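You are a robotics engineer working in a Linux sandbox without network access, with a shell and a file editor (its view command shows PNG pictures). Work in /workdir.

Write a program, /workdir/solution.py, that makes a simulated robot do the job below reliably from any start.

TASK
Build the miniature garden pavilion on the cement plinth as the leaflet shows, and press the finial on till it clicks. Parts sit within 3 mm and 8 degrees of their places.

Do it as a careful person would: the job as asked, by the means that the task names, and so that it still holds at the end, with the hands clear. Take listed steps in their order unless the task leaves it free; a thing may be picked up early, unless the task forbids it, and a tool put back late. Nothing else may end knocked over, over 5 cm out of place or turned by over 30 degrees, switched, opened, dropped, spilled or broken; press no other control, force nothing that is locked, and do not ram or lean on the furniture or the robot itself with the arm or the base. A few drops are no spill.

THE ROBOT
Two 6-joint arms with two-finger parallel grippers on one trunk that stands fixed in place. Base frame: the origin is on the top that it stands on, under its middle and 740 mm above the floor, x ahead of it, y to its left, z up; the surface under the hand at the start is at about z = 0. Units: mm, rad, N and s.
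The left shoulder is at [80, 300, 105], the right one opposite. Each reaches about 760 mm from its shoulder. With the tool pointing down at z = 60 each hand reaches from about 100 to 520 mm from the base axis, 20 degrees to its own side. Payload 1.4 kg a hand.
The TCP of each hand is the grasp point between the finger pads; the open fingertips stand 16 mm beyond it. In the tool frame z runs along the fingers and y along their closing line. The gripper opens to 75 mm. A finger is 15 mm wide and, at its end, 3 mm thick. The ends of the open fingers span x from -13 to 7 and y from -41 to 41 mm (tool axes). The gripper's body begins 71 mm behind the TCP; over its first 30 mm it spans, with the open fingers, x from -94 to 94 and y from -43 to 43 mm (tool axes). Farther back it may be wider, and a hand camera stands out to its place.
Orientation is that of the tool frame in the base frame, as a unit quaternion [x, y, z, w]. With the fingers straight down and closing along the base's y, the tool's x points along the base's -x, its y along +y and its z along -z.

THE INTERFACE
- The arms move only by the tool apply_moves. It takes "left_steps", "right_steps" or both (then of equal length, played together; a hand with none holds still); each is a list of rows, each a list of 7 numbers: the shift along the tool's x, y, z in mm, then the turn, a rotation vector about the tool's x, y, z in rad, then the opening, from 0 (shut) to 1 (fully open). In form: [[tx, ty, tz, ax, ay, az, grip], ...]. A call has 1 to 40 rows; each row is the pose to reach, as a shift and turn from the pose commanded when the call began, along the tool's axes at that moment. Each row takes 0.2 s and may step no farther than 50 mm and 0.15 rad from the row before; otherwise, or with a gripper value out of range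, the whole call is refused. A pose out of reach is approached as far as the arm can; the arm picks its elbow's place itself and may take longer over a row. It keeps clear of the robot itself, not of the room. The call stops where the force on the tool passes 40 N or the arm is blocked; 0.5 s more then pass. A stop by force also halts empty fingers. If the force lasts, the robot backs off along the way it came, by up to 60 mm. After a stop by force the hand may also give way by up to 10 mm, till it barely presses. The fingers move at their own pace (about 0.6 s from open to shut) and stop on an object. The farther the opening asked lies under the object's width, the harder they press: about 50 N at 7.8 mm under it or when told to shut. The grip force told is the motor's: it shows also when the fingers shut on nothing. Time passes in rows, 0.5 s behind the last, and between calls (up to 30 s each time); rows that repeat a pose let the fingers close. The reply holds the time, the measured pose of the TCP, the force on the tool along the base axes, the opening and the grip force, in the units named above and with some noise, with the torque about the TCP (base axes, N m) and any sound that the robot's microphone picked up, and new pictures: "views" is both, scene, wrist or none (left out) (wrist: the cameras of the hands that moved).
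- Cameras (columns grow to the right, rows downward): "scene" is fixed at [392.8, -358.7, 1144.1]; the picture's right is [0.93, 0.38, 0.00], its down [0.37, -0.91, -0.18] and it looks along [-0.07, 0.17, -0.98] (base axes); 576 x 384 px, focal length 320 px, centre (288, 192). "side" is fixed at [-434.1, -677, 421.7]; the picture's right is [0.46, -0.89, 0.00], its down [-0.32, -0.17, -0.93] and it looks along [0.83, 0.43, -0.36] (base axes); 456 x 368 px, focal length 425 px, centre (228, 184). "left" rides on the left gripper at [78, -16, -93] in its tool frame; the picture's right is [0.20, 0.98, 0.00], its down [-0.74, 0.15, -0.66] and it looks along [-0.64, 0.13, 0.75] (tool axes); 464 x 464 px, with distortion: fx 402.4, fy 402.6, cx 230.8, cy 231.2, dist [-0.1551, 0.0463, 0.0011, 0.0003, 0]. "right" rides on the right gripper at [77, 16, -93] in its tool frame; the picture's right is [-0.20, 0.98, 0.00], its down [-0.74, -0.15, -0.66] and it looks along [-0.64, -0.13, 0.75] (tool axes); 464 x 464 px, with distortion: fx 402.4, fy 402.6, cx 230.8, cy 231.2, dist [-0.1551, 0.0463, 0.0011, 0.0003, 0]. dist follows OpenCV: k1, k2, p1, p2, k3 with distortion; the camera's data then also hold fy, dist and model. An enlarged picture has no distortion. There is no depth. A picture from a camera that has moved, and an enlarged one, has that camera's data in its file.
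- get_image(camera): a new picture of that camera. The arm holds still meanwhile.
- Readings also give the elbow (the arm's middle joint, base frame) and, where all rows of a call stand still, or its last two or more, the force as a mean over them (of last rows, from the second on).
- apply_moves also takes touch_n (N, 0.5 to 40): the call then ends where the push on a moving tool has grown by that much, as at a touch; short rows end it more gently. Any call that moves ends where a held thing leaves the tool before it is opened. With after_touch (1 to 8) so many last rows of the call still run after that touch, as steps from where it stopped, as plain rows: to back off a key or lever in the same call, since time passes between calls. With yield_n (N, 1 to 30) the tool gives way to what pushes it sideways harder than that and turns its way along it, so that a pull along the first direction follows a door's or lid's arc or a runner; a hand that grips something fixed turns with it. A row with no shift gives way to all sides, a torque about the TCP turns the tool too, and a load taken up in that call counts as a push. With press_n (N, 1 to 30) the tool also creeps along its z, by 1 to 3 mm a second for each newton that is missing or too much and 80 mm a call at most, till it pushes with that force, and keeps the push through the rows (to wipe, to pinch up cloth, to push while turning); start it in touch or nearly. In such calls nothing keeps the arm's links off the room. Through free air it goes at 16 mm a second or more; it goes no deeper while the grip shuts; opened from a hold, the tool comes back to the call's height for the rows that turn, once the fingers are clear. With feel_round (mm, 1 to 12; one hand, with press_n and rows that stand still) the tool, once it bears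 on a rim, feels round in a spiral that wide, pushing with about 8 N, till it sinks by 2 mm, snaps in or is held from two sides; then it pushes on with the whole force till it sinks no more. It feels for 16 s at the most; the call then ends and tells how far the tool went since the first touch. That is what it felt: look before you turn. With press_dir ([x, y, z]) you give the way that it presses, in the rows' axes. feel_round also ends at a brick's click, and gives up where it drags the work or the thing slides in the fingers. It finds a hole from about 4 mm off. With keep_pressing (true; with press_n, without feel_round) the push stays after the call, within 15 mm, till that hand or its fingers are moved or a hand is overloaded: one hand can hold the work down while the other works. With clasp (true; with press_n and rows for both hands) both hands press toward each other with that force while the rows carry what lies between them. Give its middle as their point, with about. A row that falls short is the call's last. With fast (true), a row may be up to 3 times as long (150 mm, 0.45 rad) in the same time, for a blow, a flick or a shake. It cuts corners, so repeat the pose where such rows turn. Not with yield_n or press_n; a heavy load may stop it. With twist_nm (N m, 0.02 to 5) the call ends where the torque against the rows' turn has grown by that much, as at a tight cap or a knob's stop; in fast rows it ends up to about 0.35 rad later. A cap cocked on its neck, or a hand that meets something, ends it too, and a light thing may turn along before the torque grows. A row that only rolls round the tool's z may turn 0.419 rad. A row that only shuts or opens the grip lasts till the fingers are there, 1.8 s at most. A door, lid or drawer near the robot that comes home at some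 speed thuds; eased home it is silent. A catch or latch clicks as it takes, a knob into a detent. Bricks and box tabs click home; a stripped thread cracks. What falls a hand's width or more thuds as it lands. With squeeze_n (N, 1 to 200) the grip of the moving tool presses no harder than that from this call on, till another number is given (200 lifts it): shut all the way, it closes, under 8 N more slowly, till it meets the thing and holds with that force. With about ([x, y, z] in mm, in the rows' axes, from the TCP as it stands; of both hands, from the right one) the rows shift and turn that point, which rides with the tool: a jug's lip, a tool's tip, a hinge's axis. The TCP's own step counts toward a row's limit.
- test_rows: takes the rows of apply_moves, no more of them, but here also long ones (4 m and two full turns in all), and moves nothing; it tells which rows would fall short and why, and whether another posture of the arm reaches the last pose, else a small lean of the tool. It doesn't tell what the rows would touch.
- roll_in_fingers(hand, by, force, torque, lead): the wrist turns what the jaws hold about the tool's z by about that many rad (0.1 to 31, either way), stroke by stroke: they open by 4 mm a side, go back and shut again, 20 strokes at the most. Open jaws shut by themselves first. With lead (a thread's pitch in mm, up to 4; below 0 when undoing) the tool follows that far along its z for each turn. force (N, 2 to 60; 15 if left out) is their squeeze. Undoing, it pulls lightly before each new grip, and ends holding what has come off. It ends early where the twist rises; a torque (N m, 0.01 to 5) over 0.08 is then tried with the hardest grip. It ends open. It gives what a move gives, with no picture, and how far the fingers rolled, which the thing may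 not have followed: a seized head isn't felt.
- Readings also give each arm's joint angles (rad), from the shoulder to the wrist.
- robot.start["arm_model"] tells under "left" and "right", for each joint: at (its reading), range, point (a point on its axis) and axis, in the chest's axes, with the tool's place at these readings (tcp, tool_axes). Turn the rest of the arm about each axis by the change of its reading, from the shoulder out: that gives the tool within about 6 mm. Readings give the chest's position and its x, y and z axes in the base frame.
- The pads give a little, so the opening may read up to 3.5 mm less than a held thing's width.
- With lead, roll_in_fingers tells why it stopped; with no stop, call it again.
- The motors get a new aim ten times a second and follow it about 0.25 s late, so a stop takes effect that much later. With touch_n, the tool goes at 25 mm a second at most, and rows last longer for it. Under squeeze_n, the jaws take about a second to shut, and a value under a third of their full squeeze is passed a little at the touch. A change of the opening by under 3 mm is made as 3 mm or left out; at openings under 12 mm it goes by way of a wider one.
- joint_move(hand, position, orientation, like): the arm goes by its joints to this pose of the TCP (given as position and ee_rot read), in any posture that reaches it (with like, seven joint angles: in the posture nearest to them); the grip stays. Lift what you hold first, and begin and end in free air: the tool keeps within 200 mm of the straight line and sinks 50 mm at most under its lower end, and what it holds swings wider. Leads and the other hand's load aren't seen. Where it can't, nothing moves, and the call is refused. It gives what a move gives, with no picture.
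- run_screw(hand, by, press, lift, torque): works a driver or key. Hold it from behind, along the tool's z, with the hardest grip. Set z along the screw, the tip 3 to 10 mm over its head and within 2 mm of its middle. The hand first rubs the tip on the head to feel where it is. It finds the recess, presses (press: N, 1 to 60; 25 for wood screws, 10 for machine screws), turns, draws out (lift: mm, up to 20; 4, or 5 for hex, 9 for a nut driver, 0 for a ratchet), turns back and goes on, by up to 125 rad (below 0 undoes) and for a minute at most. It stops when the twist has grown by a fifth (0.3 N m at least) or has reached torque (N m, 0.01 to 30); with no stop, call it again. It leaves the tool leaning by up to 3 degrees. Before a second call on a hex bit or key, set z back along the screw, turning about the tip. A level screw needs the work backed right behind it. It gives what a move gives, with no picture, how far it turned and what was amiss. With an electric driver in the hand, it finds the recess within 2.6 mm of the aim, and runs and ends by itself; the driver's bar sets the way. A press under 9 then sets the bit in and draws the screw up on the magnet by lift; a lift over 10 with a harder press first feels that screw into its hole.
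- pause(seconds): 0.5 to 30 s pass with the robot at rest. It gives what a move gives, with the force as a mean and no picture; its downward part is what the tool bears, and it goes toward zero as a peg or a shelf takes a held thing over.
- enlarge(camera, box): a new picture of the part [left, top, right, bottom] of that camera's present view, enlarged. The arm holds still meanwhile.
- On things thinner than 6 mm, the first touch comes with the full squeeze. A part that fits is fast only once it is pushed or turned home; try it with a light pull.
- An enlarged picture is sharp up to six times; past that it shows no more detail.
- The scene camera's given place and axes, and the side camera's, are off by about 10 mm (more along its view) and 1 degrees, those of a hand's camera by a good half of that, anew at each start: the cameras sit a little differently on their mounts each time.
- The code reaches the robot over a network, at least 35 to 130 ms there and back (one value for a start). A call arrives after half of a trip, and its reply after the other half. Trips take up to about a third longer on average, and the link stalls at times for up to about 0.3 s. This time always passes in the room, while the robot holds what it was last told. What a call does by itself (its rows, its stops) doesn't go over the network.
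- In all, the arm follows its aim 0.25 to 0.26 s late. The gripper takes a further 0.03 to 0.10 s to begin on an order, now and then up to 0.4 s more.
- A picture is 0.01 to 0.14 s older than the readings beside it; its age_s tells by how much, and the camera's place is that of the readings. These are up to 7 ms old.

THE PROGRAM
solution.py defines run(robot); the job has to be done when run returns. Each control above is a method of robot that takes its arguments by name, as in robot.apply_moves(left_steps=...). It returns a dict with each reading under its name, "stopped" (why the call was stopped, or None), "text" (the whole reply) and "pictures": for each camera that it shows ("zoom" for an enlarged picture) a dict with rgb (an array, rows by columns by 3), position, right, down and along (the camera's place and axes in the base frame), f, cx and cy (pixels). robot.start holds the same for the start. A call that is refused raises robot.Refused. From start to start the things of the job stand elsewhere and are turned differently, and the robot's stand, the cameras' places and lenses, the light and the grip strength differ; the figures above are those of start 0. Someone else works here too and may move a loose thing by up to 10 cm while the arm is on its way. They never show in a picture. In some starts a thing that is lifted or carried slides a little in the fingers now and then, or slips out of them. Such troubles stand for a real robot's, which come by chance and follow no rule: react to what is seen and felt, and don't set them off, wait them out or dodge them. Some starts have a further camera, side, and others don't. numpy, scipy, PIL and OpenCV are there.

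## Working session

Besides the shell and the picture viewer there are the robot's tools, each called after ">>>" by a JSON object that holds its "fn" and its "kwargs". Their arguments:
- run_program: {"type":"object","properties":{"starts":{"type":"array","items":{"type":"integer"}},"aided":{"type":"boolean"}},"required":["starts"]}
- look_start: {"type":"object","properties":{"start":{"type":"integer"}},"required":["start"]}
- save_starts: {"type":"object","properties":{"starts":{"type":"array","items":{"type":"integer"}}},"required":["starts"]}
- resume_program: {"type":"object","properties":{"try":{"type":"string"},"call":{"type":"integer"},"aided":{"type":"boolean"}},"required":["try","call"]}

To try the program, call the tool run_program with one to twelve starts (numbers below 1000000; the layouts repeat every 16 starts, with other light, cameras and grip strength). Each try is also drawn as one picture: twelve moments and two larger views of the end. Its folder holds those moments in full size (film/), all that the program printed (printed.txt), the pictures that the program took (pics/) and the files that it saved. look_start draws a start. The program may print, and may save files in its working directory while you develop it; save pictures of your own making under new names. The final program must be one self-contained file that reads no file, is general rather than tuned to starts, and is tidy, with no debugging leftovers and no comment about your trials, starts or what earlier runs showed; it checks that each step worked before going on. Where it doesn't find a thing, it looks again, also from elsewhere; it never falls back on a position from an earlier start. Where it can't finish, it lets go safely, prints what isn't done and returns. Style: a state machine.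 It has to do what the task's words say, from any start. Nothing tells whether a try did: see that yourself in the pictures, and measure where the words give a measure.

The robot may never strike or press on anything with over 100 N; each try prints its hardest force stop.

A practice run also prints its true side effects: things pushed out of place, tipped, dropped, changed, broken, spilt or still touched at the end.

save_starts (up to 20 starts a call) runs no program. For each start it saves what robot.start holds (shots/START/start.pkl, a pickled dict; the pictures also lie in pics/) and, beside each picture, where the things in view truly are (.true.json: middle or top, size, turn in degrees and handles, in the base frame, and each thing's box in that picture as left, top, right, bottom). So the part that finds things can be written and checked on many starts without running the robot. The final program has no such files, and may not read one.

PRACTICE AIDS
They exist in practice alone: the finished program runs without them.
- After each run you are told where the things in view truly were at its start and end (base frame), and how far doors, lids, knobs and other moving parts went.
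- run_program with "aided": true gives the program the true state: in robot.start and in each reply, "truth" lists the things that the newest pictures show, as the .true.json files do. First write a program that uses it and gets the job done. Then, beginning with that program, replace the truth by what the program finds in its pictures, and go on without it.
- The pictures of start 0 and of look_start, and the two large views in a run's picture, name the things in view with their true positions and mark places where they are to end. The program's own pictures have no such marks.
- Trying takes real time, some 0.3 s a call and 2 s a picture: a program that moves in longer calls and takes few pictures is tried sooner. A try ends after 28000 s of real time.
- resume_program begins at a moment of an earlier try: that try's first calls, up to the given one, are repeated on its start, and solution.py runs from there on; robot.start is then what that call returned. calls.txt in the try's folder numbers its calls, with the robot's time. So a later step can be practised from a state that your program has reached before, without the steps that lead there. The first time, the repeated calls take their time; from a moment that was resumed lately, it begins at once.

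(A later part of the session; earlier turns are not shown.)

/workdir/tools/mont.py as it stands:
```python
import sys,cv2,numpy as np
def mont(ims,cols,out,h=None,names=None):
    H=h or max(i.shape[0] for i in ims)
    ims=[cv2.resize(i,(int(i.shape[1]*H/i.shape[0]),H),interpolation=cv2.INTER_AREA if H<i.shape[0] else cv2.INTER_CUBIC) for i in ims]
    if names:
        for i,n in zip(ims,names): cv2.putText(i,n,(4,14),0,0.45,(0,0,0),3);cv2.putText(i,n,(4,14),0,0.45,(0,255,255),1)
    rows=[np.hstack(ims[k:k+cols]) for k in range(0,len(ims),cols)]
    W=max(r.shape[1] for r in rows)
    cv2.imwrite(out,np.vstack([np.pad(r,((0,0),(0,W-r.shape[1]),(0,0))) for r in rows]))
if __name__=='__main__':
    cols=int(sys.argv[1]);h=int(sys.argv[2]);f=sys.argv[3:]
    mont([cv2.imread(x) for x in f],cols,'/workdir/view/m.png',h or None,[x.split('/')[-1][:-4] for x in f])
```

```bash
cd /workdir && sed -n 811,1010p runs/047_start131/dev.txt | grep -v "grooved post\|plinth" | cut -c1-170
```

```text
 634   errand lattice screen left tilt 30 hold (0.0 0.0 58.0) cost 7.3 drop 0 place (0.0 50.0 30.0)
 634 [pick] t=866 call=762 rss 433
 636   grip 26 27.3
 638      picture moved (-0.8 -0.3 0.6 -0.1 0.0 0.0)
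 638     v275 parts holder m0.97 n178 s0 (-0.3 0.5 -0.1 0.0 -0.0 0.1)
 638     v275 lattice screen m0.83 n92 s0 (0.0 0.2 0.1 0.2 0.1 -0.1)
 639     v276 parts holder m0.98 n203 s1 (-0.3 -0.3 -0.1 0.0 0.0 0.1)
 639     v276 lattice screen m0.86 n105 s1 (-0.2 -0.1 -0.0 -0.1 -0.1 0.2)
 640     v277 parts holder m0.97 n206 s4 (0.1 0.7 -0.3 0.0 -0.0 -0.1)
 640     v277 lattice screen m0.83 n142 s1 (-0.2 -0.2 -0.3 -0.1 0.0 -0.0)
 640   around (-0.2 0.2 1.2 0.0 -0.1 -0.2) runups 0
 641   grip 0 3.1
 643     v278 lattice screen m0.86 n133 s2 (1.0 0.3 0.2 0.1 -0.3 -0.1)
 643 [bring] t=892 call=774 rss 433
 647      picture moved (-0.4 -1.1 -0.0 -0.0 0.0 -0.0)
 647     v279 lattice screen m0.83 n134 s2 (0.9 0.2 -0.1 0.1 -0.4 0.0)
 648     v280 lattice screen m0.81 n134 s1 (0.4 0.1 -0.1 0.0 0.1 -0.0)
 652      picture moved (1.7 -1.7 0.7 -0.0 -0.0 0.0)
 653     v282 lattice screen m0.78 n72 s4 (5.9 0.7 5.7 0.4 -0.2 -0.2)
 654     v283 lattice screen m0.69 n145 s4 (-1.5 0.2 0.2 -0.4 -0.0 -0.1)
 654   watcher (-304 -175 31) own (-24 121 57)
 656      runup (0.21 -0.27 1.34 -1.44 0.41 0.27) (0.8 -0.7 -4.3)
 657     v284 lattice screen m0.75 n143 s2 (-3.1 1.5 -0.5 0.8 0.6 -1.1)
 658     v285 lattice screen m0.57 n140 s5 (0.5 -1.0 0.5 -0.9 0.0 0.6)
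 660      runup (0.01 -0.35 -0.04 0.02 0.10 -0.07) (-0.2 0.4 2.4)
 660     v286 lattice screen m0.52 n123 s2 (0.4 0.3 0.4 0.1 -0.1 0.0)
 661     v287 lattice screen m0.72 n145 s0 (0.0 0.0 0.1 -0.0 0.0 0.1)
 661   hover ->dip call=788 (-0.3 -0.1 5.4 0.9 -0.3 0.2) F(0.4 1.1 2.1) runups 2 aim (0.0 0.0)
 663     v288 lattice screen m0.59 n114 s2 (0.5 0.2 0.5 0.1 -0.1 0.0)
 664     v289 lattice screen m0.74 n144 s0 (-0.0 0.0 0.1 -0.0 0.0 -0.0)
 664   dip ->withdraw call=791 (3.3 6.2 5.2 2.0 -0.8 -0.2) F(-2.2 1.6 6.2) 
 667     v290 lattice screen m0.73 n102 s1 (0.3 -0.1 -0.3 0.0 -0.1 0.1)
 667     v291 lattice screen m0.72 n145 s0 (-0.0 0.1 0.1 0.0 0.0 0.0)
 669      runup (-0.26 -1.00 0.89 -0.26 -0.11 -0.03) (-2.0 2.5 2.1)
 670     v292 lattice screen False m0.56 n122 (0.82 0.63)
 671     v293 lattice screen m0.73 n143 s0 (-0.1 0.0 0.0 -0.0 0.0 0.1)
 673      runup (-0.03 -0.40 0.20 -0.63 -0.19 -0.11) (1.2 -1.0 2.2)
 674     v294 lattice screen m0.58 n120 s0 (0.3 0.1 -0.2 0.0 -0.0 -0.0)
 674     v295 lattice screen m0.73 n142 s0 (-0.0 0.0 0.0 -0.0 0.0 -0.0)
 676      runup (0.05 -0.01 -0.15 -0.89 -0.11 0.33) (3.1 -2.4 1.6)
 677     v296 lattice screen m0.59 n118 s0 (-0.0 0.1 0.0 -0.0 -0.0 -0.0)
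 678     v297 lattice screen m0.73 n142 s0 (-0.0 0.0 0.1 -0.0 0.0 -0.0)
 680      runup (-0.10 -0.56 0.31 0.28 0.11 -0.13) (-1.9 2.1 1.7)
 681     v298 lattice screen m0.57 n124 s1 (0.2 0.0 -0.3 -0.0 0.0 -0.0)
 681     v299 lattice screen m0.72 n143 s0 (-0.1 0.0 0.0 -0.0 0.0 0.0)
 683      runup (-0.13 -0.37 0.15 0.19 0.03 0.12) (-1.2 1.5 1.4)
 684     v300 lattice screen m0.57 n125 s1 (-0.3 -0.1 -0.2 -0.0 -0.0 -0.0)
 684     v301 lattice screen m0.72 n143 s0 (-0.1 0.0 0.0 -0.0 0.0 0.0)
 686      runup (0.08 -0.42 0.23 0.05 0.03 0.03) (-1.6 0.2 1.4)
 687     v302 lattice screen m0.58 n123 s1 (0.2 0.1 -0.2 -0.0 -0.0 -0.0)
 688      picture moved (-0.2 0.6 0.6 -0.1 0.0 0.1)
 688     v303 lattice screen m0.73 n144 s0 (-0.1 0.0 0.0 -0.0 0.0 0.0)
 688   hover ->dip call=814 (-0.3 -1.5 4.0 0.7 -0.3 -0.1) F(0.3 -0.4 4.9) runups 6 aim (-0.7 -0.8)
 690     v304 lattice screen m0.58 n116 s2 (-0.5 -0.1 0.0 -0.0 -0.0 -0.0)
 691     v305 lattice screen m0.74 n143 s0 (-0.1 0.0 0.1 0.0 0.0 -0.0)
 691   dip ->withdraw call=817 (4.1 6.1 3.5 1.8 -0.8 -0.3) F(-1.3 1.4 6.7) 
 694     v306 lattice screen m0.75 n103 s6 (-0.9 -0.6 -0.5 -0.0 -0.0 0.0)
 695      picture moved (0.5 -1.3 -0.4 -0.0 -0.0 -0.0)
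 695     v307 lattice screen m0.75 n144 s0 (-0.0 0.0 0.0 0.0 0.0 -0.0)
 697      runup (-0.13 -0.29 0.25 -0.25 -0.16 -0.08) (0.2 0.4 0.9)
 698     v308 lattice screen m0.53 n122 s4 (0.6 0.5 -0.1 -0.0 0.0 -0.1)
 698     v309 lattice screen m0.74 n144 s0 (-0.0 0.0 0.0 0.0 0.0 0.0)
 700      runup (-0.14 -0.60 0.71 -0.62 -0.03 -0.19) (0.2 0.9 0.7)
 701     v310 lattice screen m0.57 n122 s0 (0.1 0.1 -0.1 -0.0 0.0 -0.0)
 702     v311 lattice screen m0.75 n144 s0 (-0.0 0.0 0.0 0.0 0.0 0.0)
 702   hover ->dip call=828 (-1.8 -0.7 3.7 1.0 -0.4 -0.0) F(-0.9 1.2 2.9) runups 2 aim (-1.5 -1.3)
 704     v312 lattice screen m0.54 n118 s0 (-0.1 0.2 0.1 -0.0 -0.0 -0.0)
 705      picture moved (-0.4 0.9 -0.1 -0.2 -0.0 0.2)
```

```bash
cd /workdir && python3 tools/mont.py 3 560 runs/047_start131/v282.jpg runs/047_start131/v286.jpg runs/047_start131/v288.jpg runs/047_start131/v283.jpg runs/047_start131/v287.jpg runs/047_start131/v289.jpg
```

```text
(no output)
```

View /workdir/view/m.png

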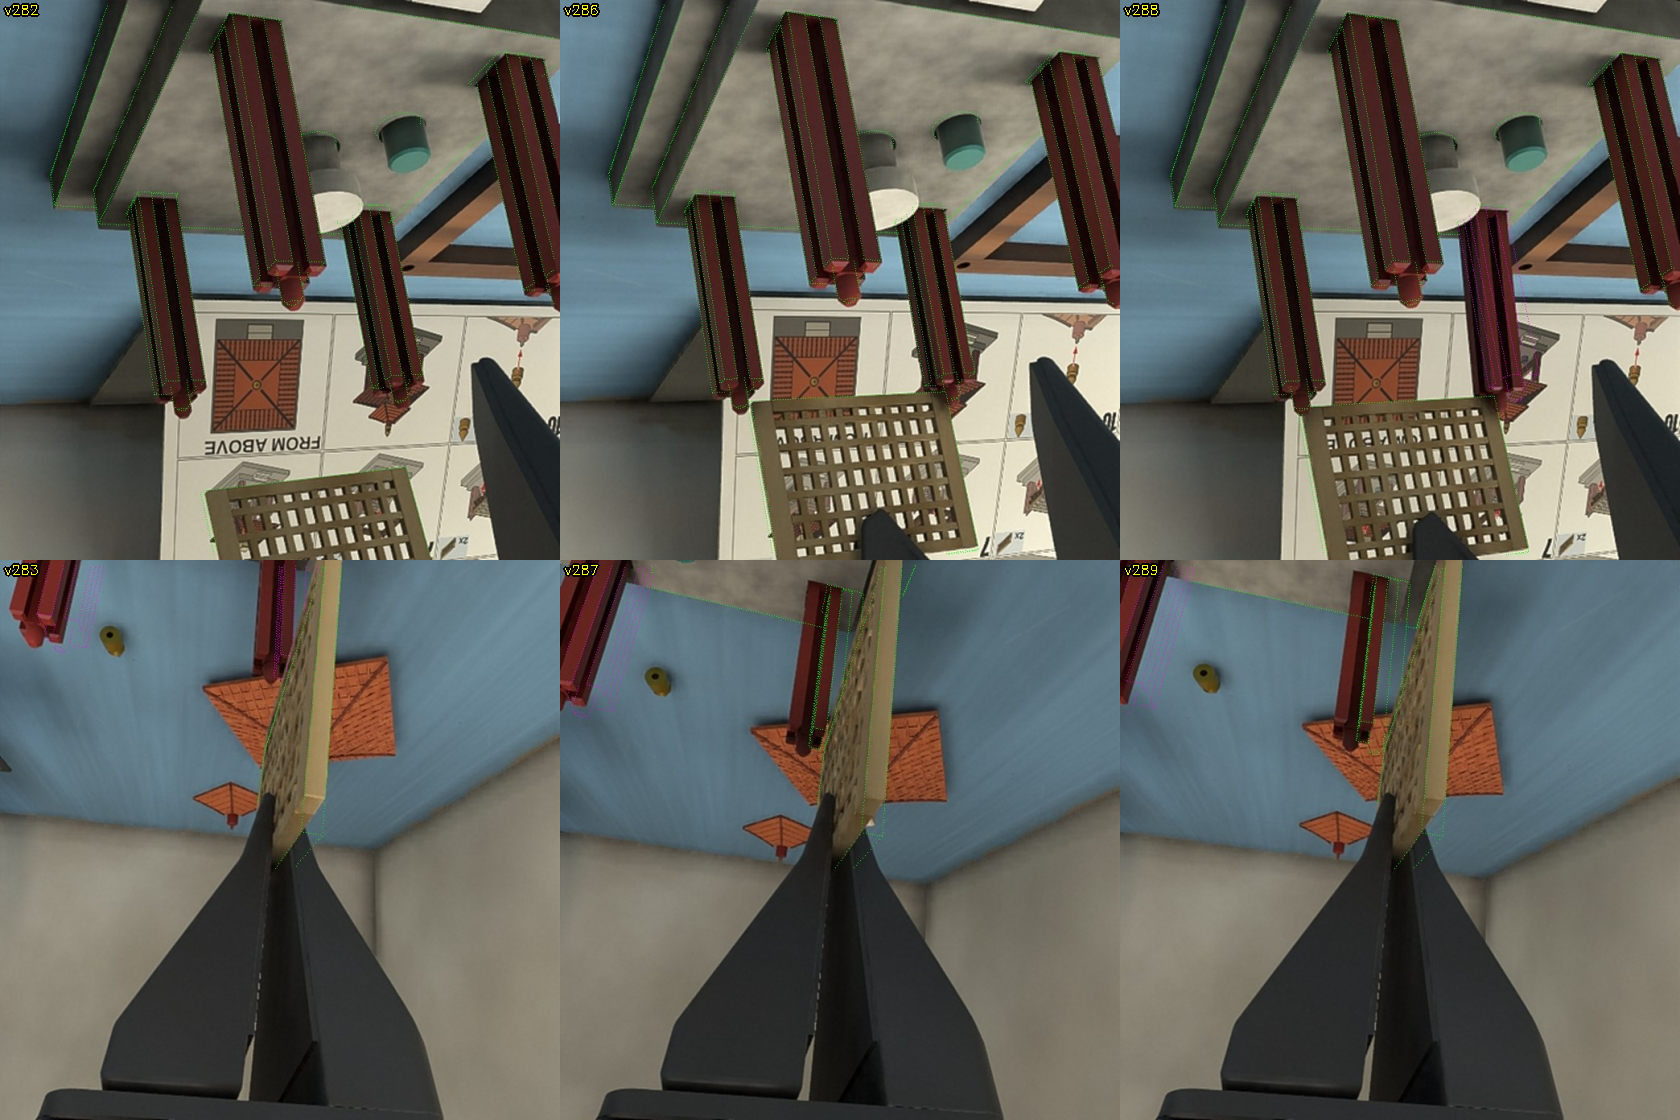

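```bash
cd /workdir && sed -n 824,905p runs/047_start131/dev.txt | cut -c1-170; python3 tools/mont.py 4 450 runs/047_start131/v277.jpg runs/047_start131/v278.jpg runs/047_start131/v279.jpg runs/047_start131/v280.jpg runs/047_start131/v281.jpg runs/047_start131/v283.jpg runs/047_start131/v284.jpg runs/047_start131/v285.jpg
```

```text
 643 [bring] t=892 call=774 rss 433
 647      picture moved (-0.4 -1.1 -0.0 -0.0 0.0 -0.0)
 647     v279 grooved post m0.70 n89 s2 (-0.4 1.1 -0.1 0.0 -0.0 0.4)
 647     v279 grooved post m0.77 n59 s1 (-0.3 0.2 -0.3 -0.0 -0.0 -0.4)
 647     v279 lattice screen m0.83 n134 s2 (0.9 0.2 -0.1 0.1 -0.4 0.0)
 648     v280 grooved post m0.71 n121 s0 (-0.2 0.3 0.0 0.0 -0.0 -0.1)
 648     v280 grooved post m0.83 n93 s1 (-0.3 0.0 -0.3 -0.0 0.0 -0.3)
 648     v280 lattice screen m0.81 n134 s1 (0.4 0.1 -0.1 0.0 0.1 -0.0)
 652      picture moved (1.7 -1.7 0.7 -0.0 -0.0 0.0)
 652     v281 plinth m0.62 n222 s5 (-1.1 13.7 1.0 0.1 0.1 -0.6)
 653     v282 plinth m0.49 n330 s1 (0.5 -0.7 0.8 0.1 0.0 -0.0)
 653     v282 grooved post m0.81 n245 s1 (0.3 -0.4 0.3 -0.0 0.2 -0.5)
 653     v282 grooved post m0.72 n323 s4 (0.3 -1.3 0.7 0.0 0.0 -0.2)
 653     v282 grooved post m0.83 n214 s15 (-0.2 -2.1 1.0 0.1 -0.0 -0.2)
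 653     v282 grooved post m0.81 n219 s2 (-0.3 -0.5 0.1 0.1 -0.1 0.4)
 653     v282 lattice screen m0.78 n72 s4 (5.9 0.7 5.7 0.4 -0.2 -0.2)
 654     v283 grooved post False m0.43 n96 (0.45 0.52)
 654     v283 grooved post False m0.23 n94 (0.41 0.38)
 654     v283 lattice screen m0.69 n145 s4 (-1.5 0.2 0.2 -0.4 -0.0 -0.1)
 654   watcher (-304 -175 31) own (-24 121 57)
 656      runup (0.21 -0.27 1.34 -1.44 0.41 0.27) (0.8 -0.7 -4.3)
 657     v284 plinth m0.49 n337 s2 (0.1 0.0 0.4 0.1 0.0 -0.0)
 657     v284 grooved post m0.84 n243 s0 (0.1 -0.1 0.0 0.0 0.0 -0.2)
 657     v284 grooved post m0.78 n324 s2 (0.2 -0.5 0.4 -0.0 -0.1 -0.0)
 657     v284 grooved post m0.89 n229 s3 (-0.1 -0.4 0.3 0.1 -0.1 0.0)
 657     v284 grooved post m0.76 n213 s6 (-0.0 0.0 0.0 0.2 -0.3 -0.2)
 657     v284 lattice screen m0.75 n143 s2 (-3.1 1.5 -0.5 0.8 0.6 -1.1)
 658     v285 plinth m0.57 n64 s1 (-0.6 0.7 -0.2 0.0 0.0 0.0)
 658     v285 grooved post m0.53 n149 s13 (-0.2 1.7 -0.1 -0.1 -0.0 0.2)
 658     v285 grooved post False m0.34 n188 (0.84 0.37)
 658     v285 lattice screen m0.57 n140 s5 (0.5 -1.0 0.5 -0.9 0.0 0.6)
 660      runup (0.01 -0.35 -0.04 0.02 0.10 -0.07) (-0.2 0.4 2.4)
 660     v286 plinth m0.50 n333 s2 (-0.1 0.2 0.2 0.1 -0.0 -0.0)
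 660     v286 grooved post m0.82 n247 s2 (-0.2 -0.1 0.0 0.0 -0.0 -0.1)
 660     v286 grooved post m0.77 n322 s3 (-0.0 -0.4 0.3 -0.0 -0.1 -0.0)
 660     v286 grooved post m0.87 n230 s3 (-0.1 -0.3 0.1 0.1 -0.0 0.0)
 660     v286 grooved post m0.53 n216 s25 (0.5 0.3 0.1 -0.3 0.4 0.1)
 660     v286 lattice screen m0.52 n123 s2 (0.4 0.3 0.4 0.1 -0.1 0.0)
 661     v287 plinth m0.58 n58 s0 (-0.2 -0.1 -0.1 -0.0 0.0 0.0)
 661     v287 grooved post m0.57 n151 s6 (-0.0 1.0 -0.0 -0.0 -0.0 0.3)
 661     v287 grooved post False m0.33 n169 (0.76 0.34)
 661     v287 lattice screen m0.72 n145 s0 (0.0 0.0 0.1 -0.0 0.0 0.1)
 661   hover ->dip call=788 (-0.3 -0.1 5.4 0.9 -0.3 0.2) F(0.4 1.1 2.1) runups 2 aim (0.0 0.0)
 663     v288 plinth m0.51 n334 s1 (-0.0 0.1 0.2 0.1 0.0 -0.0)
 663     v288 grooved post m0.83 n248 s1 (-0.1 -0.1 0.1 0.0 -0.0 -0.1)
 663     v288 grooved post m0.79 n324 s2 (0.1 -0.4 0.3 -0.0 -0.1 -0.0)
 663     v288 grooved post m0.89 n224 s1 (-0.0 -0.2 0.1 0.0 -0.0 0.0)
 663     v288 grooved post False m0.27 n218 (0.89 0.83)
 663     v288 lattice screen m0.59 n114 s2 (0.5 0.2 0.5 0.1 -0.1 0.0)
 664     v289 plinth m0.73 n69 s1 (0.2 0.3 0.1 0.0 -0.0 0.0)
 664     v289 grooved post m0.60 n184 s3 (0.0 0.5 -0.0 -0.0 -0.0 0.3)
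 664     v289 grooved post False m0.21 n136 (0.63 0.26)
 664     v289 lattice screen m0.74 n144 s0 (-0.0 0.0 0.1 -0.0 0.0 -0.0)
 664   dip ->withdraw call=791 (3.3 6.2 5.2 2.0 -0.8 -0.2) F(-2.2 1.6 6.2) 
 666     v290 plinth m0.52 n329 s1 (0.0 0.0 0.2 0.1 -0.0 -0.0)
 667     v290 grooved post m0.83 n246 s0 (-0.1 -0.1 0.0 0.0 -0.0 -0.1)
 667     v290 grooved post m0.80 n324 s1 (0.1 -0.3 0.2 -0.0 -0.0 -0.0)
 667     v290 grooved post m0.90 n227 s1 (0.0 -0.1 0.1 0.0 -0.0 0.0)
 667     v290 grooved post m0.78 n221 s6 (-0.2 -0.2 0.1 0.1 -0.1 -0.1)
 667     v290 lattice screen m0.73 n102 s1 (0.3 -0.1 -0.3 0.0 -0.1 0.1)
 667     v291 plinth m0.75 n62 s0 (-0.2 0.3 -0.1 0.0 0.0 0.0)
 667     v291 grooved post m0.58 n177 s4 (0.0 0.6 -0.0 -0.0 -0.0 0.2)
 667     v291 grooved post False m0.25 n134 (0.60 0.29)
 667     v291 lattice screen m0.72 n145 s0 (-0.0 0.1 0.1 0.0 0.0 0.0)
 669      runup (-0.26 -1.00 0.89 -0.26 -0.11 -0.03) (-2.0 2.5 2.1)
 670     v292 plinth m0.50 n338 s13 (0.5 0.3 0.5 0.1 0.0 -0.1)
 670     v292 grooved post m0.82 n241 s4 (0.4 0.1 0.0 0.0 0.0 -0.1)
 670     v292 grooved post m0.80 n325 s4 (0.3 -0.1 0.2 -0.0 0.0 0.0)
 670     v292 grooved post m0.88 n231 s3 (0.2 0.2 0.1 -0.0 0.0 0.0)
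 670     v292 grooved post m0.80 n215 s6 (0.2 0.2 0.1 -0.1 0.1 -0.0)
 670     v292 lattice screen False m0.56 n122 (0.82 0.63)
 671     v293 plinth m0.50 n64 s1 (-0.4 -0.3 -0.2 -0.0 0.0 -0.0)
 671     v293 grooved post m0.58 n137 s3 (-0.0 0.7 -0.0 0.0 -0.0 0.2)
 671     v293 grooved post False m0.33 n183 (0.79 0.35)
 671     v293 lattice screen m0.73 n143 s0 (-0.1 0.0 0.0 -0.0 0.0 0.1)
 673      runup (-0.03 -0.40 0.20 -0.63 -0.19 -0.11) (1.2 -1.0 2.2)
 673     v294 plinth m0.55 n336 s4 (0.2 -0.1 0.4 0.1 0.0 -0.0)
 673     v294 grooved post m0.84 n243 s0 (0.1 -0.0 0.0 0.0 0.0 -0.1)
 673     v294 grooved post m0.82 n324 s1 (0.2 -0.2 0.2 -0.0 -0.0 -0.0)
 673     v294 grooved post m0.91 n232 s0 (0.1 -0.0 0.1 -0.0 -0.0 0.0)
 674     v294 grooved post False m0.26 n218 (0.89 0.95)
 674     v294 lattice screen m0.58 n120 s0 (0.3 0.1 -0.2 0.0 -0.0 -0.0)
```

View /workdir/view/m.png

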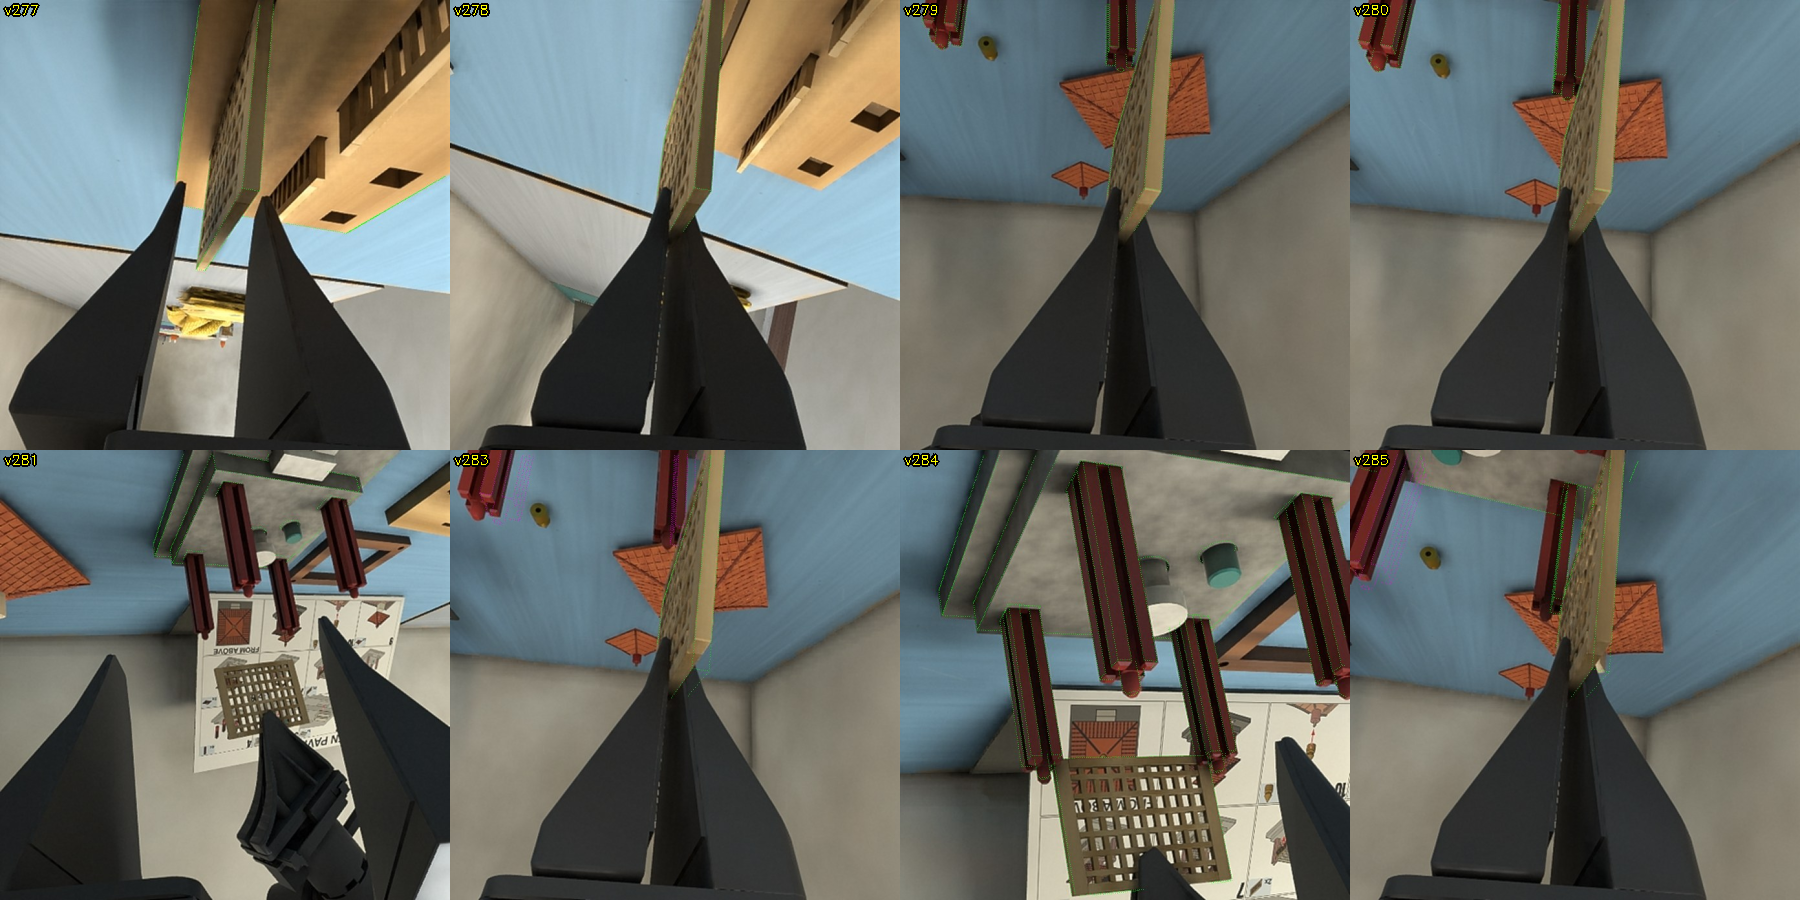

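```bash
cd /workdir && for d in runs/047_start13{9,6,7,8,0,1,3} runs/047_start140; do echo == $d; grep -n "strive\|  plinth (\|\[pull\]\|pull:" $d/dev.txt | cut -c1-150; done | head -150
```

```text
== runs/047_start139
304: 280   plinth (0.0 0.0 0.0 0.0 0.0 0.0) goal (0.0 0.0 0.0 0.0 -0.0 -23.0) ('right', '(50.0 65.0 34.0)', '(37.5 -33.1 0.0)', 160)
309: 289 [pull] t=376 call=259 rss 442
310: 291      strive (3.7 -3.0 0.1) F(0.1 -1.4 0.7)
311: 291      strive (8.3 -2.5 -1.8) F(-7.8 -1.2 -1.1)
312: 292      strive (12.0 -6.1 -2.1) F(-9.0 -0.1 0.3)
313: 293      strive (15.5 -9.7 -2.0) F(-12.0 1.6 1.2)
314: 293      strive (10.7 -7.0 -1.2) F(-10.0 1.7 2.1)
315: 294      strive (12.0 -9.5 -0.9) F(-13.5 2.7 3.1)
316: 295      strive (-3.1 -0.1 -0.3) F(-13.5 2.6 2.2)
317: 296      strive (-2.3 -2.1 -0.2) F(-13.8 3.1 1.3)
318: 297      strive (1.7 -5.4 -0.1) F(-10.7 3.6 3.0)
319: 297      strive (-17.0 20.4 -0.8) F(-9.9 1.0 0.6)
320: 298      strive (-16.6 17.0 -0.9) F(-5.9 -1.5 0.5)
321: 298      strive (-17.2 19.1 -1.0) F(-2.5 -3.0 -0.9)
322: 299      strive (-16.6 18.2 -1.2) F(0.3 -6.8 0.0)
327: 307   plinth (18.8 -23.7 0.0 -0.1 -0.0 -20.2) goal (0.0 0.0 0.0 0.0 -0.0 -23.0) None
== runs/047_start136
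== runs/047_start137
== runs/047_start138
292: 282   plinth (0.0 0.0 0.0 0.0 0.0 0.0) goal (0.0 0.0 0.0 0.0 -0.0 23.0) ('left', '(-50.0 -35.0 34.0)', '(22.1 -9.3 0.0)', 160)
303: 295 [pull] t=381 call=338 rss 453
304: 296      strive (-5.7 1.8 3.2) F(2.9 0.2 5.9)
305: 296      strive (-10.9 4.0 3.5) F(4.8 -1.2 3.5)
306: 297      strive (-15.5 5.1 3.3) F(7.1 -1.8 -0.7)
307: 298      strive (-17.5 6.6 1.8) F(9.5 -2.1 -2.6)
308: 299      strive (-9.7 1.9 -2.7) F(9.1 -3.3 -0.4)
309: 299      strive (0.6 -3.2 -5.7) F(6.0 -0.6 2.1)
310: 300      strive (14.3 -4.0 -5.5) F(4.7 -0.9 4.2)
311: 300      strive (13.5 -3.4 -5.4) F(1.7 -0.5 4.2)
315: 314   plinth (14.5 -5.1 0.1 -0.1 -0.0 4.7) goal (0.0 0.0 0.0 0.0 -0.0 23.0) ('left', '(-50.0 -35.0 34.0)', '(11.1 -4.6 0.0)', 160)
322: 319 [pull] t=416 call=410 rss 453
323: 321      strive (-6.2 1.4 0.6) F(3.9 -0.6 6.2)
324: 321      strive (-11.4 2.6 0.7) F(5.0 -1.3 5.0)
325: 322      strive (-15.1 3.8 0.6) F(5.3 -0.6 2.7)
326: 323      strive (-14.5 3.2 0.4) F(9.4 -2.6 1.6)
327: 323      strive (-12.4 2.8 -0.4) F(9.7 -0.6 1.0)
328: 324      strive (-8.1 1.2 -1.8) F(8.5 -1.3 0.3)
332: 338   plinth (19.7 -6.0 0.1 -0.1 -0.0 6.6) goal (0.0 0.0 0.0 0.0 -0.0 23.0) None
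== runs/047_start130
== runs/047_start131
== runs/047_start133
== runs/047_start140
```

```bash
cd /workdir && cat src/30_belief.py; cat dev/p44.py; cat tools/judge.py
```

```text
# ----------------------------------------------------------------------------
# What is known of all poses: one Kalman filter over a tree of frames.
# ----------------------------------------------------------------------------

class Frame:
    def __init__(self, belief, parent, local, covariance):
        self.belief, self.block = belief, slice(len(belief.cov), len(belief.cov) + len(covariance))
        belief.frames.append(self)
        belief.cov = np.pad(belief.cov, (0, len(covariance)))
        self.reset(parent, local, covariance)

    def reset(self, parent, local, covariance):
        self.parent, self.local = parent, local
        self.belief.cov[self.block] = self.belief.cov[:, self.block] = 0
        self.loosen(covariance)

    def loosen(self, covariance):
        self.belief.cov[self.block, self.block] += covariance

    def fade(self, keep, covariance):
        """Lets an offset that wanders with this covariance drift back toward nothing."""
        self.local = nudge(np.eye(4), keep * gap(np.eye(4), self.local))
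        self.belief.cov[self.block] *= keep
        self.belief.cov[:, self.block] *= keep
        self.loosen((1 - keep ** 2) * covariance)

    def change(self, by):
        self.local = nudge(self.local, by)

    def own_rates(self):
        return np.eye(6)

    @property
    def T(self):
        return self.local if self.parent is None else self.parent.T @ self.local

    def rates(self, seen_from=None):
        """How the pose changes with the filter's state."""
        J = np.zeros((6, len(self.belief.cov)))
        J[:, self.block] = self.own_rates()
        if self.parent is not None:
            J += adjoint(inverse(self.local)) @ self.parent.rates()
        if seen_from is not None:
            J -= adjoint(inverse(self.T) @ seen_from.T) @ seen_from.rates()
        return J

    def covariance(self, seen_from=None):
        J = self.rates(seen_from)
        return J @ self.belief.cov @ J.T + 1e-10 * np.eye(6)

    def hang_on(self, parent):
        """From now on the frame moves with another parent."""
        A = np.eye(len(self.belief.cov))
        A[self.block] = self.rates(parent)
        self.belief.cov = A @ self.belief.cov @ A.T
        self.parent, self.local = parent, self.T if parent is None else inverse(parent.T) @ self.T


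class Belief:
    def __init__(self):
        self.frames, self.cov = [], np.zeros((0, 0))

    def learn(self, frame, seen_from, T, information, pull=np.zeros(6), floor=np.zeros((6, 6))):
        """Takes in a measurement of a pose, given as its information and gradient at T, plus a floor of noise."""
        total = np.zeros(len(self.cov))
        for _ in range(3):
            J = frame.rates(seen_from)
            now = frame.T if seen_from is None else inverse(seen_from.T) @ frame.T
            cross = self.cov @ J.T
            gain = cross @ np.linalg.inv(np.eye(6) + information @ (floor + J @ cross))
            step = gain @ (pull + information @ (gap(now, T) + J @ total)) - total
            total += step
            for each in self.frames:
                each.change(step[each.block])
        self.cov = self.cov - gain @ information @ cross.T
        self.cov = (self.cov + self.cov.T) / 2


class Thing(Frame):
    """A thing of the job. place: where it has been built in; known: whether it is where it is believed to be;
    sunk: how far it has to be lifted straight up to come free; fallen: where it may have dropped to;
    astray: whether it was found lying or leaning on the plinth or the holder; vague: whether it may lie the other way round;
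    witness: the camera that last showed it; missed: how many pictures have failed to show it since."""
    fallen, astray, vague, witness, missed = (), False, False, None, 0

    def __init__(self, belief, kind):
        super().__init__(belief, None, np.eye(4), spread(0, 0))
        self.kind, self.shape, self.place, self.known, self.sunk = kind, kind.shape, None, False, 0

    @property
    def middle(self):
        return carry(self.T, self.shape.middle)
def _probe(job):
    for p in job.world.parts:
        if p.fallen: p.vague=True
    job.tries=0
    return job.choose
_check=Job.check
def _c2(s):
    r=_check(s)
    return s.put_away if s.errand.part.place else r
_c2.__name__='check';Job.check=_c2
"""judge.py RUN: states, messages and counts of the tries of a run"""
import sys,glob,re
for d in sorted(glob.glob(f'/workdir/runs/{sys.argv[1]}*')):
    try: L=open(d+'/dev.txt').read()
    except FileNotFoundError: continue
    print(d.split('/')[-1],'withdraws',len(re.findall('->withdraw',L)),'set_downs',L.count('[set_down]'),'pulls',L.count('[pull]'),'presses',L.count('[press]'),re.findall(r'END.*',L), [x[:90] for x in re.findall(r'!! (.*)',L) if 'snap' not in x or 'short' in x][:4])
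```

```bash
cd /workdir && cp -r src old/src_047 && cat tools/ed.py && cat tools/build.sh && sed -n 322,345p runs/047_start139/dev.txt | cut -c1-150; grep -n "small roof" runs/047_start131/dev.txt | sed -n 1,40p | cut -c1-150
```

```text
def sub(f,a,b,n=1):
    f='/workdir/'+(f if '/' in f else [x for x in __import__('glob').glob('src/'+f+'*',root_dir='/workdir')][0])
    s=open(f).read();assert a in s,(f,a);assert n!=1 or s.count(a)==1,('ambiguous',f,a);open(f,'w').write(s.replace(a,b))
def between(f,a,b,new):
    f='/workdir/'+(f if '/' in f else [x for x in __import__('glob').glob('src/'+f+'*',root_dir='/workdir')][0])
    s=open(f).read();i=s.index(a);j=s.index(b,i+1) if b else len(s);open(f,'w').write(s[:i]+new+s[j:])
#!/bin/bash
cd /workdir; cat src/[0-9]*.py "$@" > solution.py; python3 -m py_compile solution.py
 299      strive (-16.6 18.2 -1.2) F(0.3 -6.8 0.0)
 302      picture moved (-1.2 -0.2 -1.0 -0.0 -0.2 0.0)
 302     v112 plinth m0.57 n224 s1 (-0.5 -6.3 -0.1 -0.0 -0.0 -5.3)
 302 [choose] t=402 call=277 rss 442
 302 [judge_plinth] t=402 call=277 rss 442
 307   plinth (18.8 -23.7 0.0 -0.1 -0.0 -20.2) goal (0.0 0.0 0.0 0.0 -0.0 -23.0) None
 307 [choose] t=402 call=288 rss 442
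 310   errand grooved post right tilt 30 hold (0.0 0.0 58.0) cost 8.6 drop 0 place (50.0 50.0 18.0)
 310 [pick] t=402 call=289 rss 442
 310   grip 38 37.9
 312      picture moved (0.8 0.1 0.6 -0.0 -0.1 0.0)
 312     v113 parts holder m0.97 n42 s0 (0.2 -0.1 -0.2 -0.0 -0.0 -0.0)
 312     v113 grooved post m0.81 n224 s1 (0.2 0.1 0.0 -0.1 0.0 -0.5)
 314     v114 parts holder m0.87 n39 s0 (0.1 0.1 0.1 0.0 -0.0 -0.0)
 314     v114 grooved post m0.71 n273 s1 (0.1 0.2 0.0 -0.1 0.1 0.2)
 315     v115 parts holder m0.79 n178 s6 (0.9 0.7 -0.0 0.1 -0.0 -0.0)
 315     v115 grooved post m0.71 n297 s2 (0.3 -0.2 0.1 -0.1 0.1 0.2)
 316      runup (0.02 -0.03 0.44 -0.43 0.01 -0.01) (-0.3 -0.4 -1.7)
 317     v116 parts holder m0.80 n178 s6 (-0.5 0.0 -0.4 0.1 -0.0 0.0)
 317     v116 grooved post m0.70 n298 s8 (-0.6 -0.2 0.2 0.0 -0.1 0.0)
 318      runup (0.07 0.36 0.11 -0.06 0.01 0.14) (-0.6 -0.2 -2.5)
 318     v117 parts holder m0.84 n179 s1 (-0.1 0.2 -0.2 0.0 -0.0 -0.0)
 318     v117 grooved post m0.74 n299 s0 (-0.1 -0.0 0.1 0.0 0.0 0.1)
 319      runup (0.03 -0.22 0.39 -0.33 -0.23 0.06) (-1.0 0.1 -0.6)
14:  24     v3 small roof m0.89 n118 s1 (0.0 -0.7 0.2 0.1 -0.1 -4.1)
15:  24    find small roof True (391.4 -397.9 24.5) yaw -34 lean 0
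62:  65     v19 small roof m0.87 n101 s0 (-0.1 0.0 -0.1 0.0 -0.0 0.0)
1078: 740     v325 small roof m0.87 n102 s0 (0.0 0.0 -0.2 0.0 0.0 0.0)
1407: 869     v386 small roof m0.86 n103 s0 (0.0 -0.0 -0.1 0.0 0.0 0.0)
2465:1268   errand small roof right tilt 40 hold (0.0 0.0 35.0) cost 7.6 drop 0 place (0.0 0.0 171.5)
2469:1274     v629 small roof False m0.40 n102 (0.60 0.81)
2470:1274     v629 small roof m0.53 n86 s3 (-0.3 -1.8 -0.0 -1.2 1.1 3.9)
2471:1274    find small roof True (407.5 -428.5 24.5) yaw -37 lean 0
2473:1275   errand small roof right tilt 40 hold (0.0 0.0 35.0) cost 7.8 drop 0 place (0.0 0.0 171.5)
2476:1276     v630 small roof False m0.38 n97 (0.34 0.68)
2477:1277    find small roof False  
2478:1277 >> pick: the small roof is not where it was
2485:1285     v632 small roof m0.86 n102 s0 (-0.1 -0.1 -0.2 0.2 0.1 2.7)
2486:1285    find small roof True (398.1 -400.9 24.5) yaw -34 lean 0
2490:1287   errand small roof right tilt 50 hold (0.0 0.0 35.0) cost 9.1 drop 0 place (0.0 0.0 171.5)
2493:1290     v634 small roof None m0.48 n81 (0.48 0.68)
2494:1290    find small roof False  
2495:1290 >> pick: the small roof is not where it was
2502:1299     v636 small roof m0.86 n101 s0 (0.2 -0.3 -0.1 0.2 0.0 0.1)
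2503:1299    find small roof True (398.1 -401.0 24.5) yaw -34 lean 0
2507:1300   errand small roof right tilt 40 hold (0.0 0.0 35.0) cost 11.9 drop 0 place (0.0 0.0 171.5)
2510:1303     v638 small roof False m0.33 n93 (0.59 0.70)
2511:1304    find small roof False  
2512:1304 >> pick: the small roof is not where it was
2519:1312     v640 small roof m0.89 n117 s3 (2.0 0.8 -0.1 0.2 0.0 -7.4)
2520:1312    find small roof True (398.1 -401.1 24.5) yaw -34 lean 0
2524:1318   errand small roof right tilt 0 hold (0.0 0.0 32.0) cost 12.2 drop 0.0 place None
2528:1322     v642 small roof False m0.54 n191 (0.90 0.90)
2529:1322     v642 small roof m0.83 n195 s23 (6.2 -4.3 5.3 -1.1 -0.8 0.0)
2530:1322    find small roof True (401.9 -407.0 24.6) yaw -34 lean 0
2531:1323     v643 small roof m0.78 n250 s16 (-1.1 -1.7 2.1 -0.3 -0.2 -0.0)
2532:1325     v644 small roof m0.85 n243 s9 (1.0 -1.1 1.2 -0.3 -0.3 -0.1)
2534:1326     v645 small roof m0.89 n248 s6 (-0.5 1.5 0.9 -0.2 -0.2 0.1)
2536:1327     v646 small roof m0.86 n249 s6 (-0.1 -0.8 0.8 -0.1 -0.1 0.0)
2539:1329     v647 small roof m0.86 n222 s2 (-0.1 -0.6 0.8 -0.1 0.0 -0.4)
2542:1331     v648 small roof m0.90 n221 s1 (-0.2 -0.4 0.6 -0.1 0.1 -0.1)
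2544:1336     v649 small roof m0.82 n163 s6 (1.1 0.8 1.2 0.2 -0.1 -1.1)
2546:1338   errand small roof left tilt 40 hold (0.0 0.0 35.0) cost 7.7 drop 0 place (0.0 0.0 171.5)
2550:1341     v650 small roof m0.79 n113 s1 (-1.6 -4.5 0.2 -0.0 -0.2 -0.1)
```

```bash
cd /workdir && cat src/50_room.py
```

```text
# ----------------------------------------------------------------------------
# Planning: a height map of what stands on the table, and ways that keep clear of it.
# ----------------------------------------------------------------------------

class Room:
    """bodies: (shape, pose) pairs; bounds: the part of the room that the arms keep to; spheres: the other arm,
    which they keep so far apart from; cramped: by how much each of the clearances may fall short."""
    CELL, ORIGIN, SIZE = 2.0, np.array([-400.0, -1000.0]), (660, 1000)
    MARGINS = np.array([2, 6, 12, 20, 32, 46, 52, 60, 70])
    FLOOR, LINK = -1.0, 5
    COSTS = np.array([np.inf, 3.0, 1.0, 0.25, 0.0])

    def __init__(self, bodies, bounds, spheres, apart):
        self.spheres, self.apart, self.cramped = spheres, apart, np.zeros(3)
        self.top = np.full(self.SIZE, 900.0, np.float32)
        low, high = self.cells(np.array(bounds))
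        self.top[low[0]:high[0], low[1]:high[1]] = self.FLOOR
        for shape, T in bodies:
            for corners, faces in zip(shape.solids, shape.faces):
                self.paint(carry(T, corners), faces @ inverse(T))
        maps, grown, steps = [], self.top, 0
        for margin in self.MARGINS:
            while steps * self.CELL < margin:
                grown = cv2.dilate(grown, cv2.getStructuringElement((cv2.MORPH_RECT, cv2.MORPH_CROSS, cv2.MORPH_CROSS)[steps % 3], (3, 3)))
                steps += 1
            maps.append(grown + (0.75 * margin - 0.5))
        self.maps = np.array(maps, np.float32)

    def cells(self, points):
        return np.clip(((points[..., :2] - self.ORIGIN) / self.CELL + 0.5).astype(int), 0, np.array(self.SIZE) - 1)

    def paint(self, corners, faces):
        low, high = self.cells(corners.min(0)), self.cells(corners.max(0)) + 1
        grid = np.stack(np.mgrid[low[0]:high[0], low[1]:high[1]], -1) * self.CELL + self.ORIGIN
        slope = np.where(np.abs(faces[:, 2]) < 1e-3, 1e-3, faces[:, 2])
        z = -(grid @ faces[:, :2].T + faces[:, 3] - 0.05) / slope
        top, bottom = z[..., slope > 0].min(-1), z[..., slope < 0].max(-1)
        patch = self.top[low[0]:high[0], low[1]:high[1]]
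        np.maximum(patch, np.where(top >= bottom, top, self.FLOOR), out=patch)

    def freedom(self, points, grades):
        """For each set of points: 0 if one is closer than its margin, up to 4 if all keep three margins more."""
        cells = self.cells(points)
        cells = cells[..., 0] * self.SIZE[1] + cells[..., 1] + grades * self.top.size
        return sum((points[..., 2] > self.maps.take(cells + k * self.top.size)).all(-1).astype(int) for k in range(4))

    def headroom(self, points):
        """How far points could sink before one meets something; below 0 if they stick in something."""
        return (points[:, 2] - self.maps[0][tuple(self.cells(points).T)]).min()

    def measure(self, arm, q, opening, load=None):
        """For each posture: its freedom, and its clearances from the arm itself, the other arm and the upright joint's axis."""
        def nearest(points, centres):
            return np.linalg.norm(points[..., None, :] - centres[..., None, :, :], axis=-1).min((-1, -2))

        points, grades = gripper_cloud(round(opening), arm.camera_side)
        if load is not None:
            points, grades = np.vstack([points, load]), np.r_[grades, np.zeros(len(load), int)]
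        tools, bones = arm.tool_at(q), arm.bones(q)
        points, palm, camera = [carry(tools, each) for each in (points, PALM[None], arm.told_mount[None, :3, 3] - 25 * Z)]
        skin, upper_arm = points[..., 5::12, :], np.concatenate([bones[..., :1, :] - 55 * Z, bones[..., :8, :]], -2)
        own = np.min([nearest(palm, upper_arm) - 124, nearest(camera, upper_arm) - 70, nearest(skin, upper_arm) - 50], 0)
        other = np.minimum(nearest(np.concatenate([palm, bones], -2), self.spheres), nearest(np.concatenate([camera, skin], -2), self.spheres) + 40)
        freedom = np.minimum(self.freedom(points, grades), self.freedom(bones[..., 3:, :], self.LINK))
        return freedom, np.stack([own, other - self.apart, arm.chain.outreach(q) - 40], -1)

    def cost(self, arm, q, opening, load=None):
        """What each posture costs for coming near things, the other arm or the arm itself."""
        freedom, clearances = self.measure(arm, q, opening, load)
        return self.COSTS[np.minimum(freedom, np.clip((clearances + self.cramped).min(-1) // 8 + 1, 0, 4).astype(int))]


def rising(arm, tools, straight):
    """Joint paths away from tool poses: straight up, then by the shoulder alone, which is always in reach."""
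    column = arm.solve(shifted(tools[..., None, :, :], Z * np.linspace(0, straight, int(straight / 14) + 2)[:, None]))
    lever = np.linalg.norm(tools[..., :2, 3] - arm.chain.base[:2], axis=-1)
    swing = np.array([10, 22, 36, 52]) / np.maximum(lever[..., None], 250)
    return np.concatenate([column, column[..., -1:, :] - swing[..., None] * np.eye(6)[SHOULDER]], -2)


def approach_costs(arm, room, tools, straight, opening):
    """What it costs to bring the tool down to each of these poses, and away again."""
    paths = rising(arm, tools, straight)
    costs = arm.chain.strain(paths).max(-1)
    for pick in slice(0, 1), slice(1, None):
        open_ = np.isfinite(costs)
        if open_.any():
            costs[open_] += room.cost(arm, paths[open_][:, pick], opening).mean(-1)
    return costs


def route(arm, room, goal, escape=4):
    """A joint path through free air from where the arm is to goal, or None.
    escape: for how many of its first steps it may be too near to something."""
    def through(*stops):
        stops = [arm.q, *stops, goal]
        legs = [np.linspace(a, b, int(np.abs(b - a).max() / (1.6 * DEG)) + 2)[1:] for a, b in zip(stops, stops[1:])]
        path = np.vstack(legs)
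        costs = room.cost(arm, path, arm.opening, arm.load())
        leaving = np.logical_and.accumulate(~np.isfinite(costs)) & (np.arange(len(path)) < escape)
        return np.where(leaving, 10, costs).sum() + 0.03 * len(path), path

    def raised(q, degrees):
        return np.clip(q - np.eye(6)[SHOULDER] * degrees * DEG, *(arm.chain.limits + [0.08, -0.08]).T)

    room.cramped[0] = max(room.cramped[0], 10 - room.measure(arm, goal, arm.opening, arm.load())[1][0])
    tries = [through()]
    for first, last in (5, 5), (12, 12), (22, 22), (35, 35), (10, 35), (35, 10), (55, 55):
        if min(cost for cost, _ in tries) > 0.03 * len(tries[0][1]) + 1.2:
            tries.append(through(raised(arm.q, first), raised(goal, last)))
    random = np.random.default_rng(0)
    if not np.isfinite(min(cost for cost, _ in tries)):
        tries.append(through(raised(arm.q, 10), np.r_[arm.q[0], arm.HOME[1:]], np.r_[goal[0], arm.HOME[1:]], raised(goal, 10)))
    for _ in range(60):
        if not np.isfinite(min(cost for cost, _ in tries)):
            middle = raised((arm.q + goal + arm.HOME) / 3 + random.normal(size=6) * 0.4, 0)
            tries.append(through(raised(arm.q, random.uniform(0, 30)), middle, raised(goal, random.uniform(0, 30))))
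    cost, path = min(tries, key=lambda each: each[0])
    return path if np.isfinite(cost) else None


def viewpoints(arm, room, point, nearest, farthest, count, aslant=False):
    """Postures, as unlike each other as may be, in which the hand's camera looks at a point from well clear of things.
    aslant: more from the side than from above, and with the point anywhere around the picture's middle."""
    random, mount, n = np.random.default_rng(int(arm.reply["t"])), arm.camera.local, 900 if aslant else 300
    bearing = np.arctan2(*(point - arm.chain.base)[1::-1])
    R = tool_axes(bearing + random.uniform(-1, 1, n) * (95 if aslant else 60) * DEG, random.uniform(-10 if aslant else -25, 42, n) * DEG)
    seen = np.c_[random.uniform((-0.3, -0.4), (0.3, 0.15), (n, 2)) * aslant, np.ones(n)] * random.uniform(nearest, farthest, (n, 1))
    tools = pose(R, point - (R @ carry(mount, seen)[..., None])[..., 0])
    postures = arm.solve(tools)
    costs = approach_costs(arm, room, shifted(tools, -Z * 40), 0, FULL_GAP) + arm.chain.strain(postures)
    costs[postures[:, ELBOW] + arm.chain.crook < 25 * DEG] = np.inf
    postures = postures[np.argsort(costs)[:min(np.isfinite(costs).sum(), 8 * count)]]
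    chosen = list(postures[:1])
    while 0 < len(chosen) < min(count, len(postures)):
        chosen.append(postures[np.linalg.norm(postures[:, None] - chosen, axis=2).min(1).argmax()])
    return chosen


class Grasp:
    """A pinch at (x, y, z) across a width, with the hand's heading and tilt in degrees, on a part that
    stands upright or lies in one of its other ways. T: the tool's pose in the part's frame.
    It costs more the more it is tilted, and the nearer the part's foot comes to the edge of the camera's picture."""

    def __init__(self, kind, tilt, x, y, z, heading, width, cost, lying=0):
        R = tool_axes(heading * DEG, tilt * DEG)
        self.T = (inverse(kind.rests[lying]) if lying else np.eye(4)) @ pose(R, np.array([x, y, z]) - R @ PAD)
        foot = PAD - z * R[2] - [79, 0, -94]
        off_centre = 41 + np.arctan2(foot[0], foot[2]) / DEG
        self.tilt, self.width = tilt, width
        self.cost = cost + (min(abs(tilt - 12), 60) / 40) ** 2 + 3 * (tilt < -40) + np.clip((off_centre - 21) / 6, 0, 1.5) ** 2


@lru_cache(maxsize=None)
def grasps_of(kind):
    return np.array([Grasp(kind, tilt, *hold) for hold in kind.holds for tilt in range(-170, 181, 10)])


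BULB_GRASPS = np.array([Grasp(FINIAL, tilt, 0, 0, 18.5, 0, 13, 0) for tilt in range(0, 71, 10)])


def grasp_costs(arm, room, kind, T, grasps, straight, play):
    """For each of these grasps on a part at T: the cost of its best way in, and the tool's pose for that."""
    tools = kind.equals(T) @ np.array([grasp.T for grasp in grasps]).reshape(-1, 1, 4, 4)
    widths, costs = np.array([grasp.width for grasp in grasps]), np.full(tools.shape[:2], np.inf)
    for width in set(widths):
        some = (widths == width)[:, None] & (tools[..., 2, 2] < 0.3) & (np.abs(tools[..., 2, 1]) < 0.4)
        costs[some] = approach_costs(arm, room, tools[some], straight, min(width + play, FULL_GAP))
    return costs.min(1), tools[np.arange(len(tools)), costs.argmin(1)]
```

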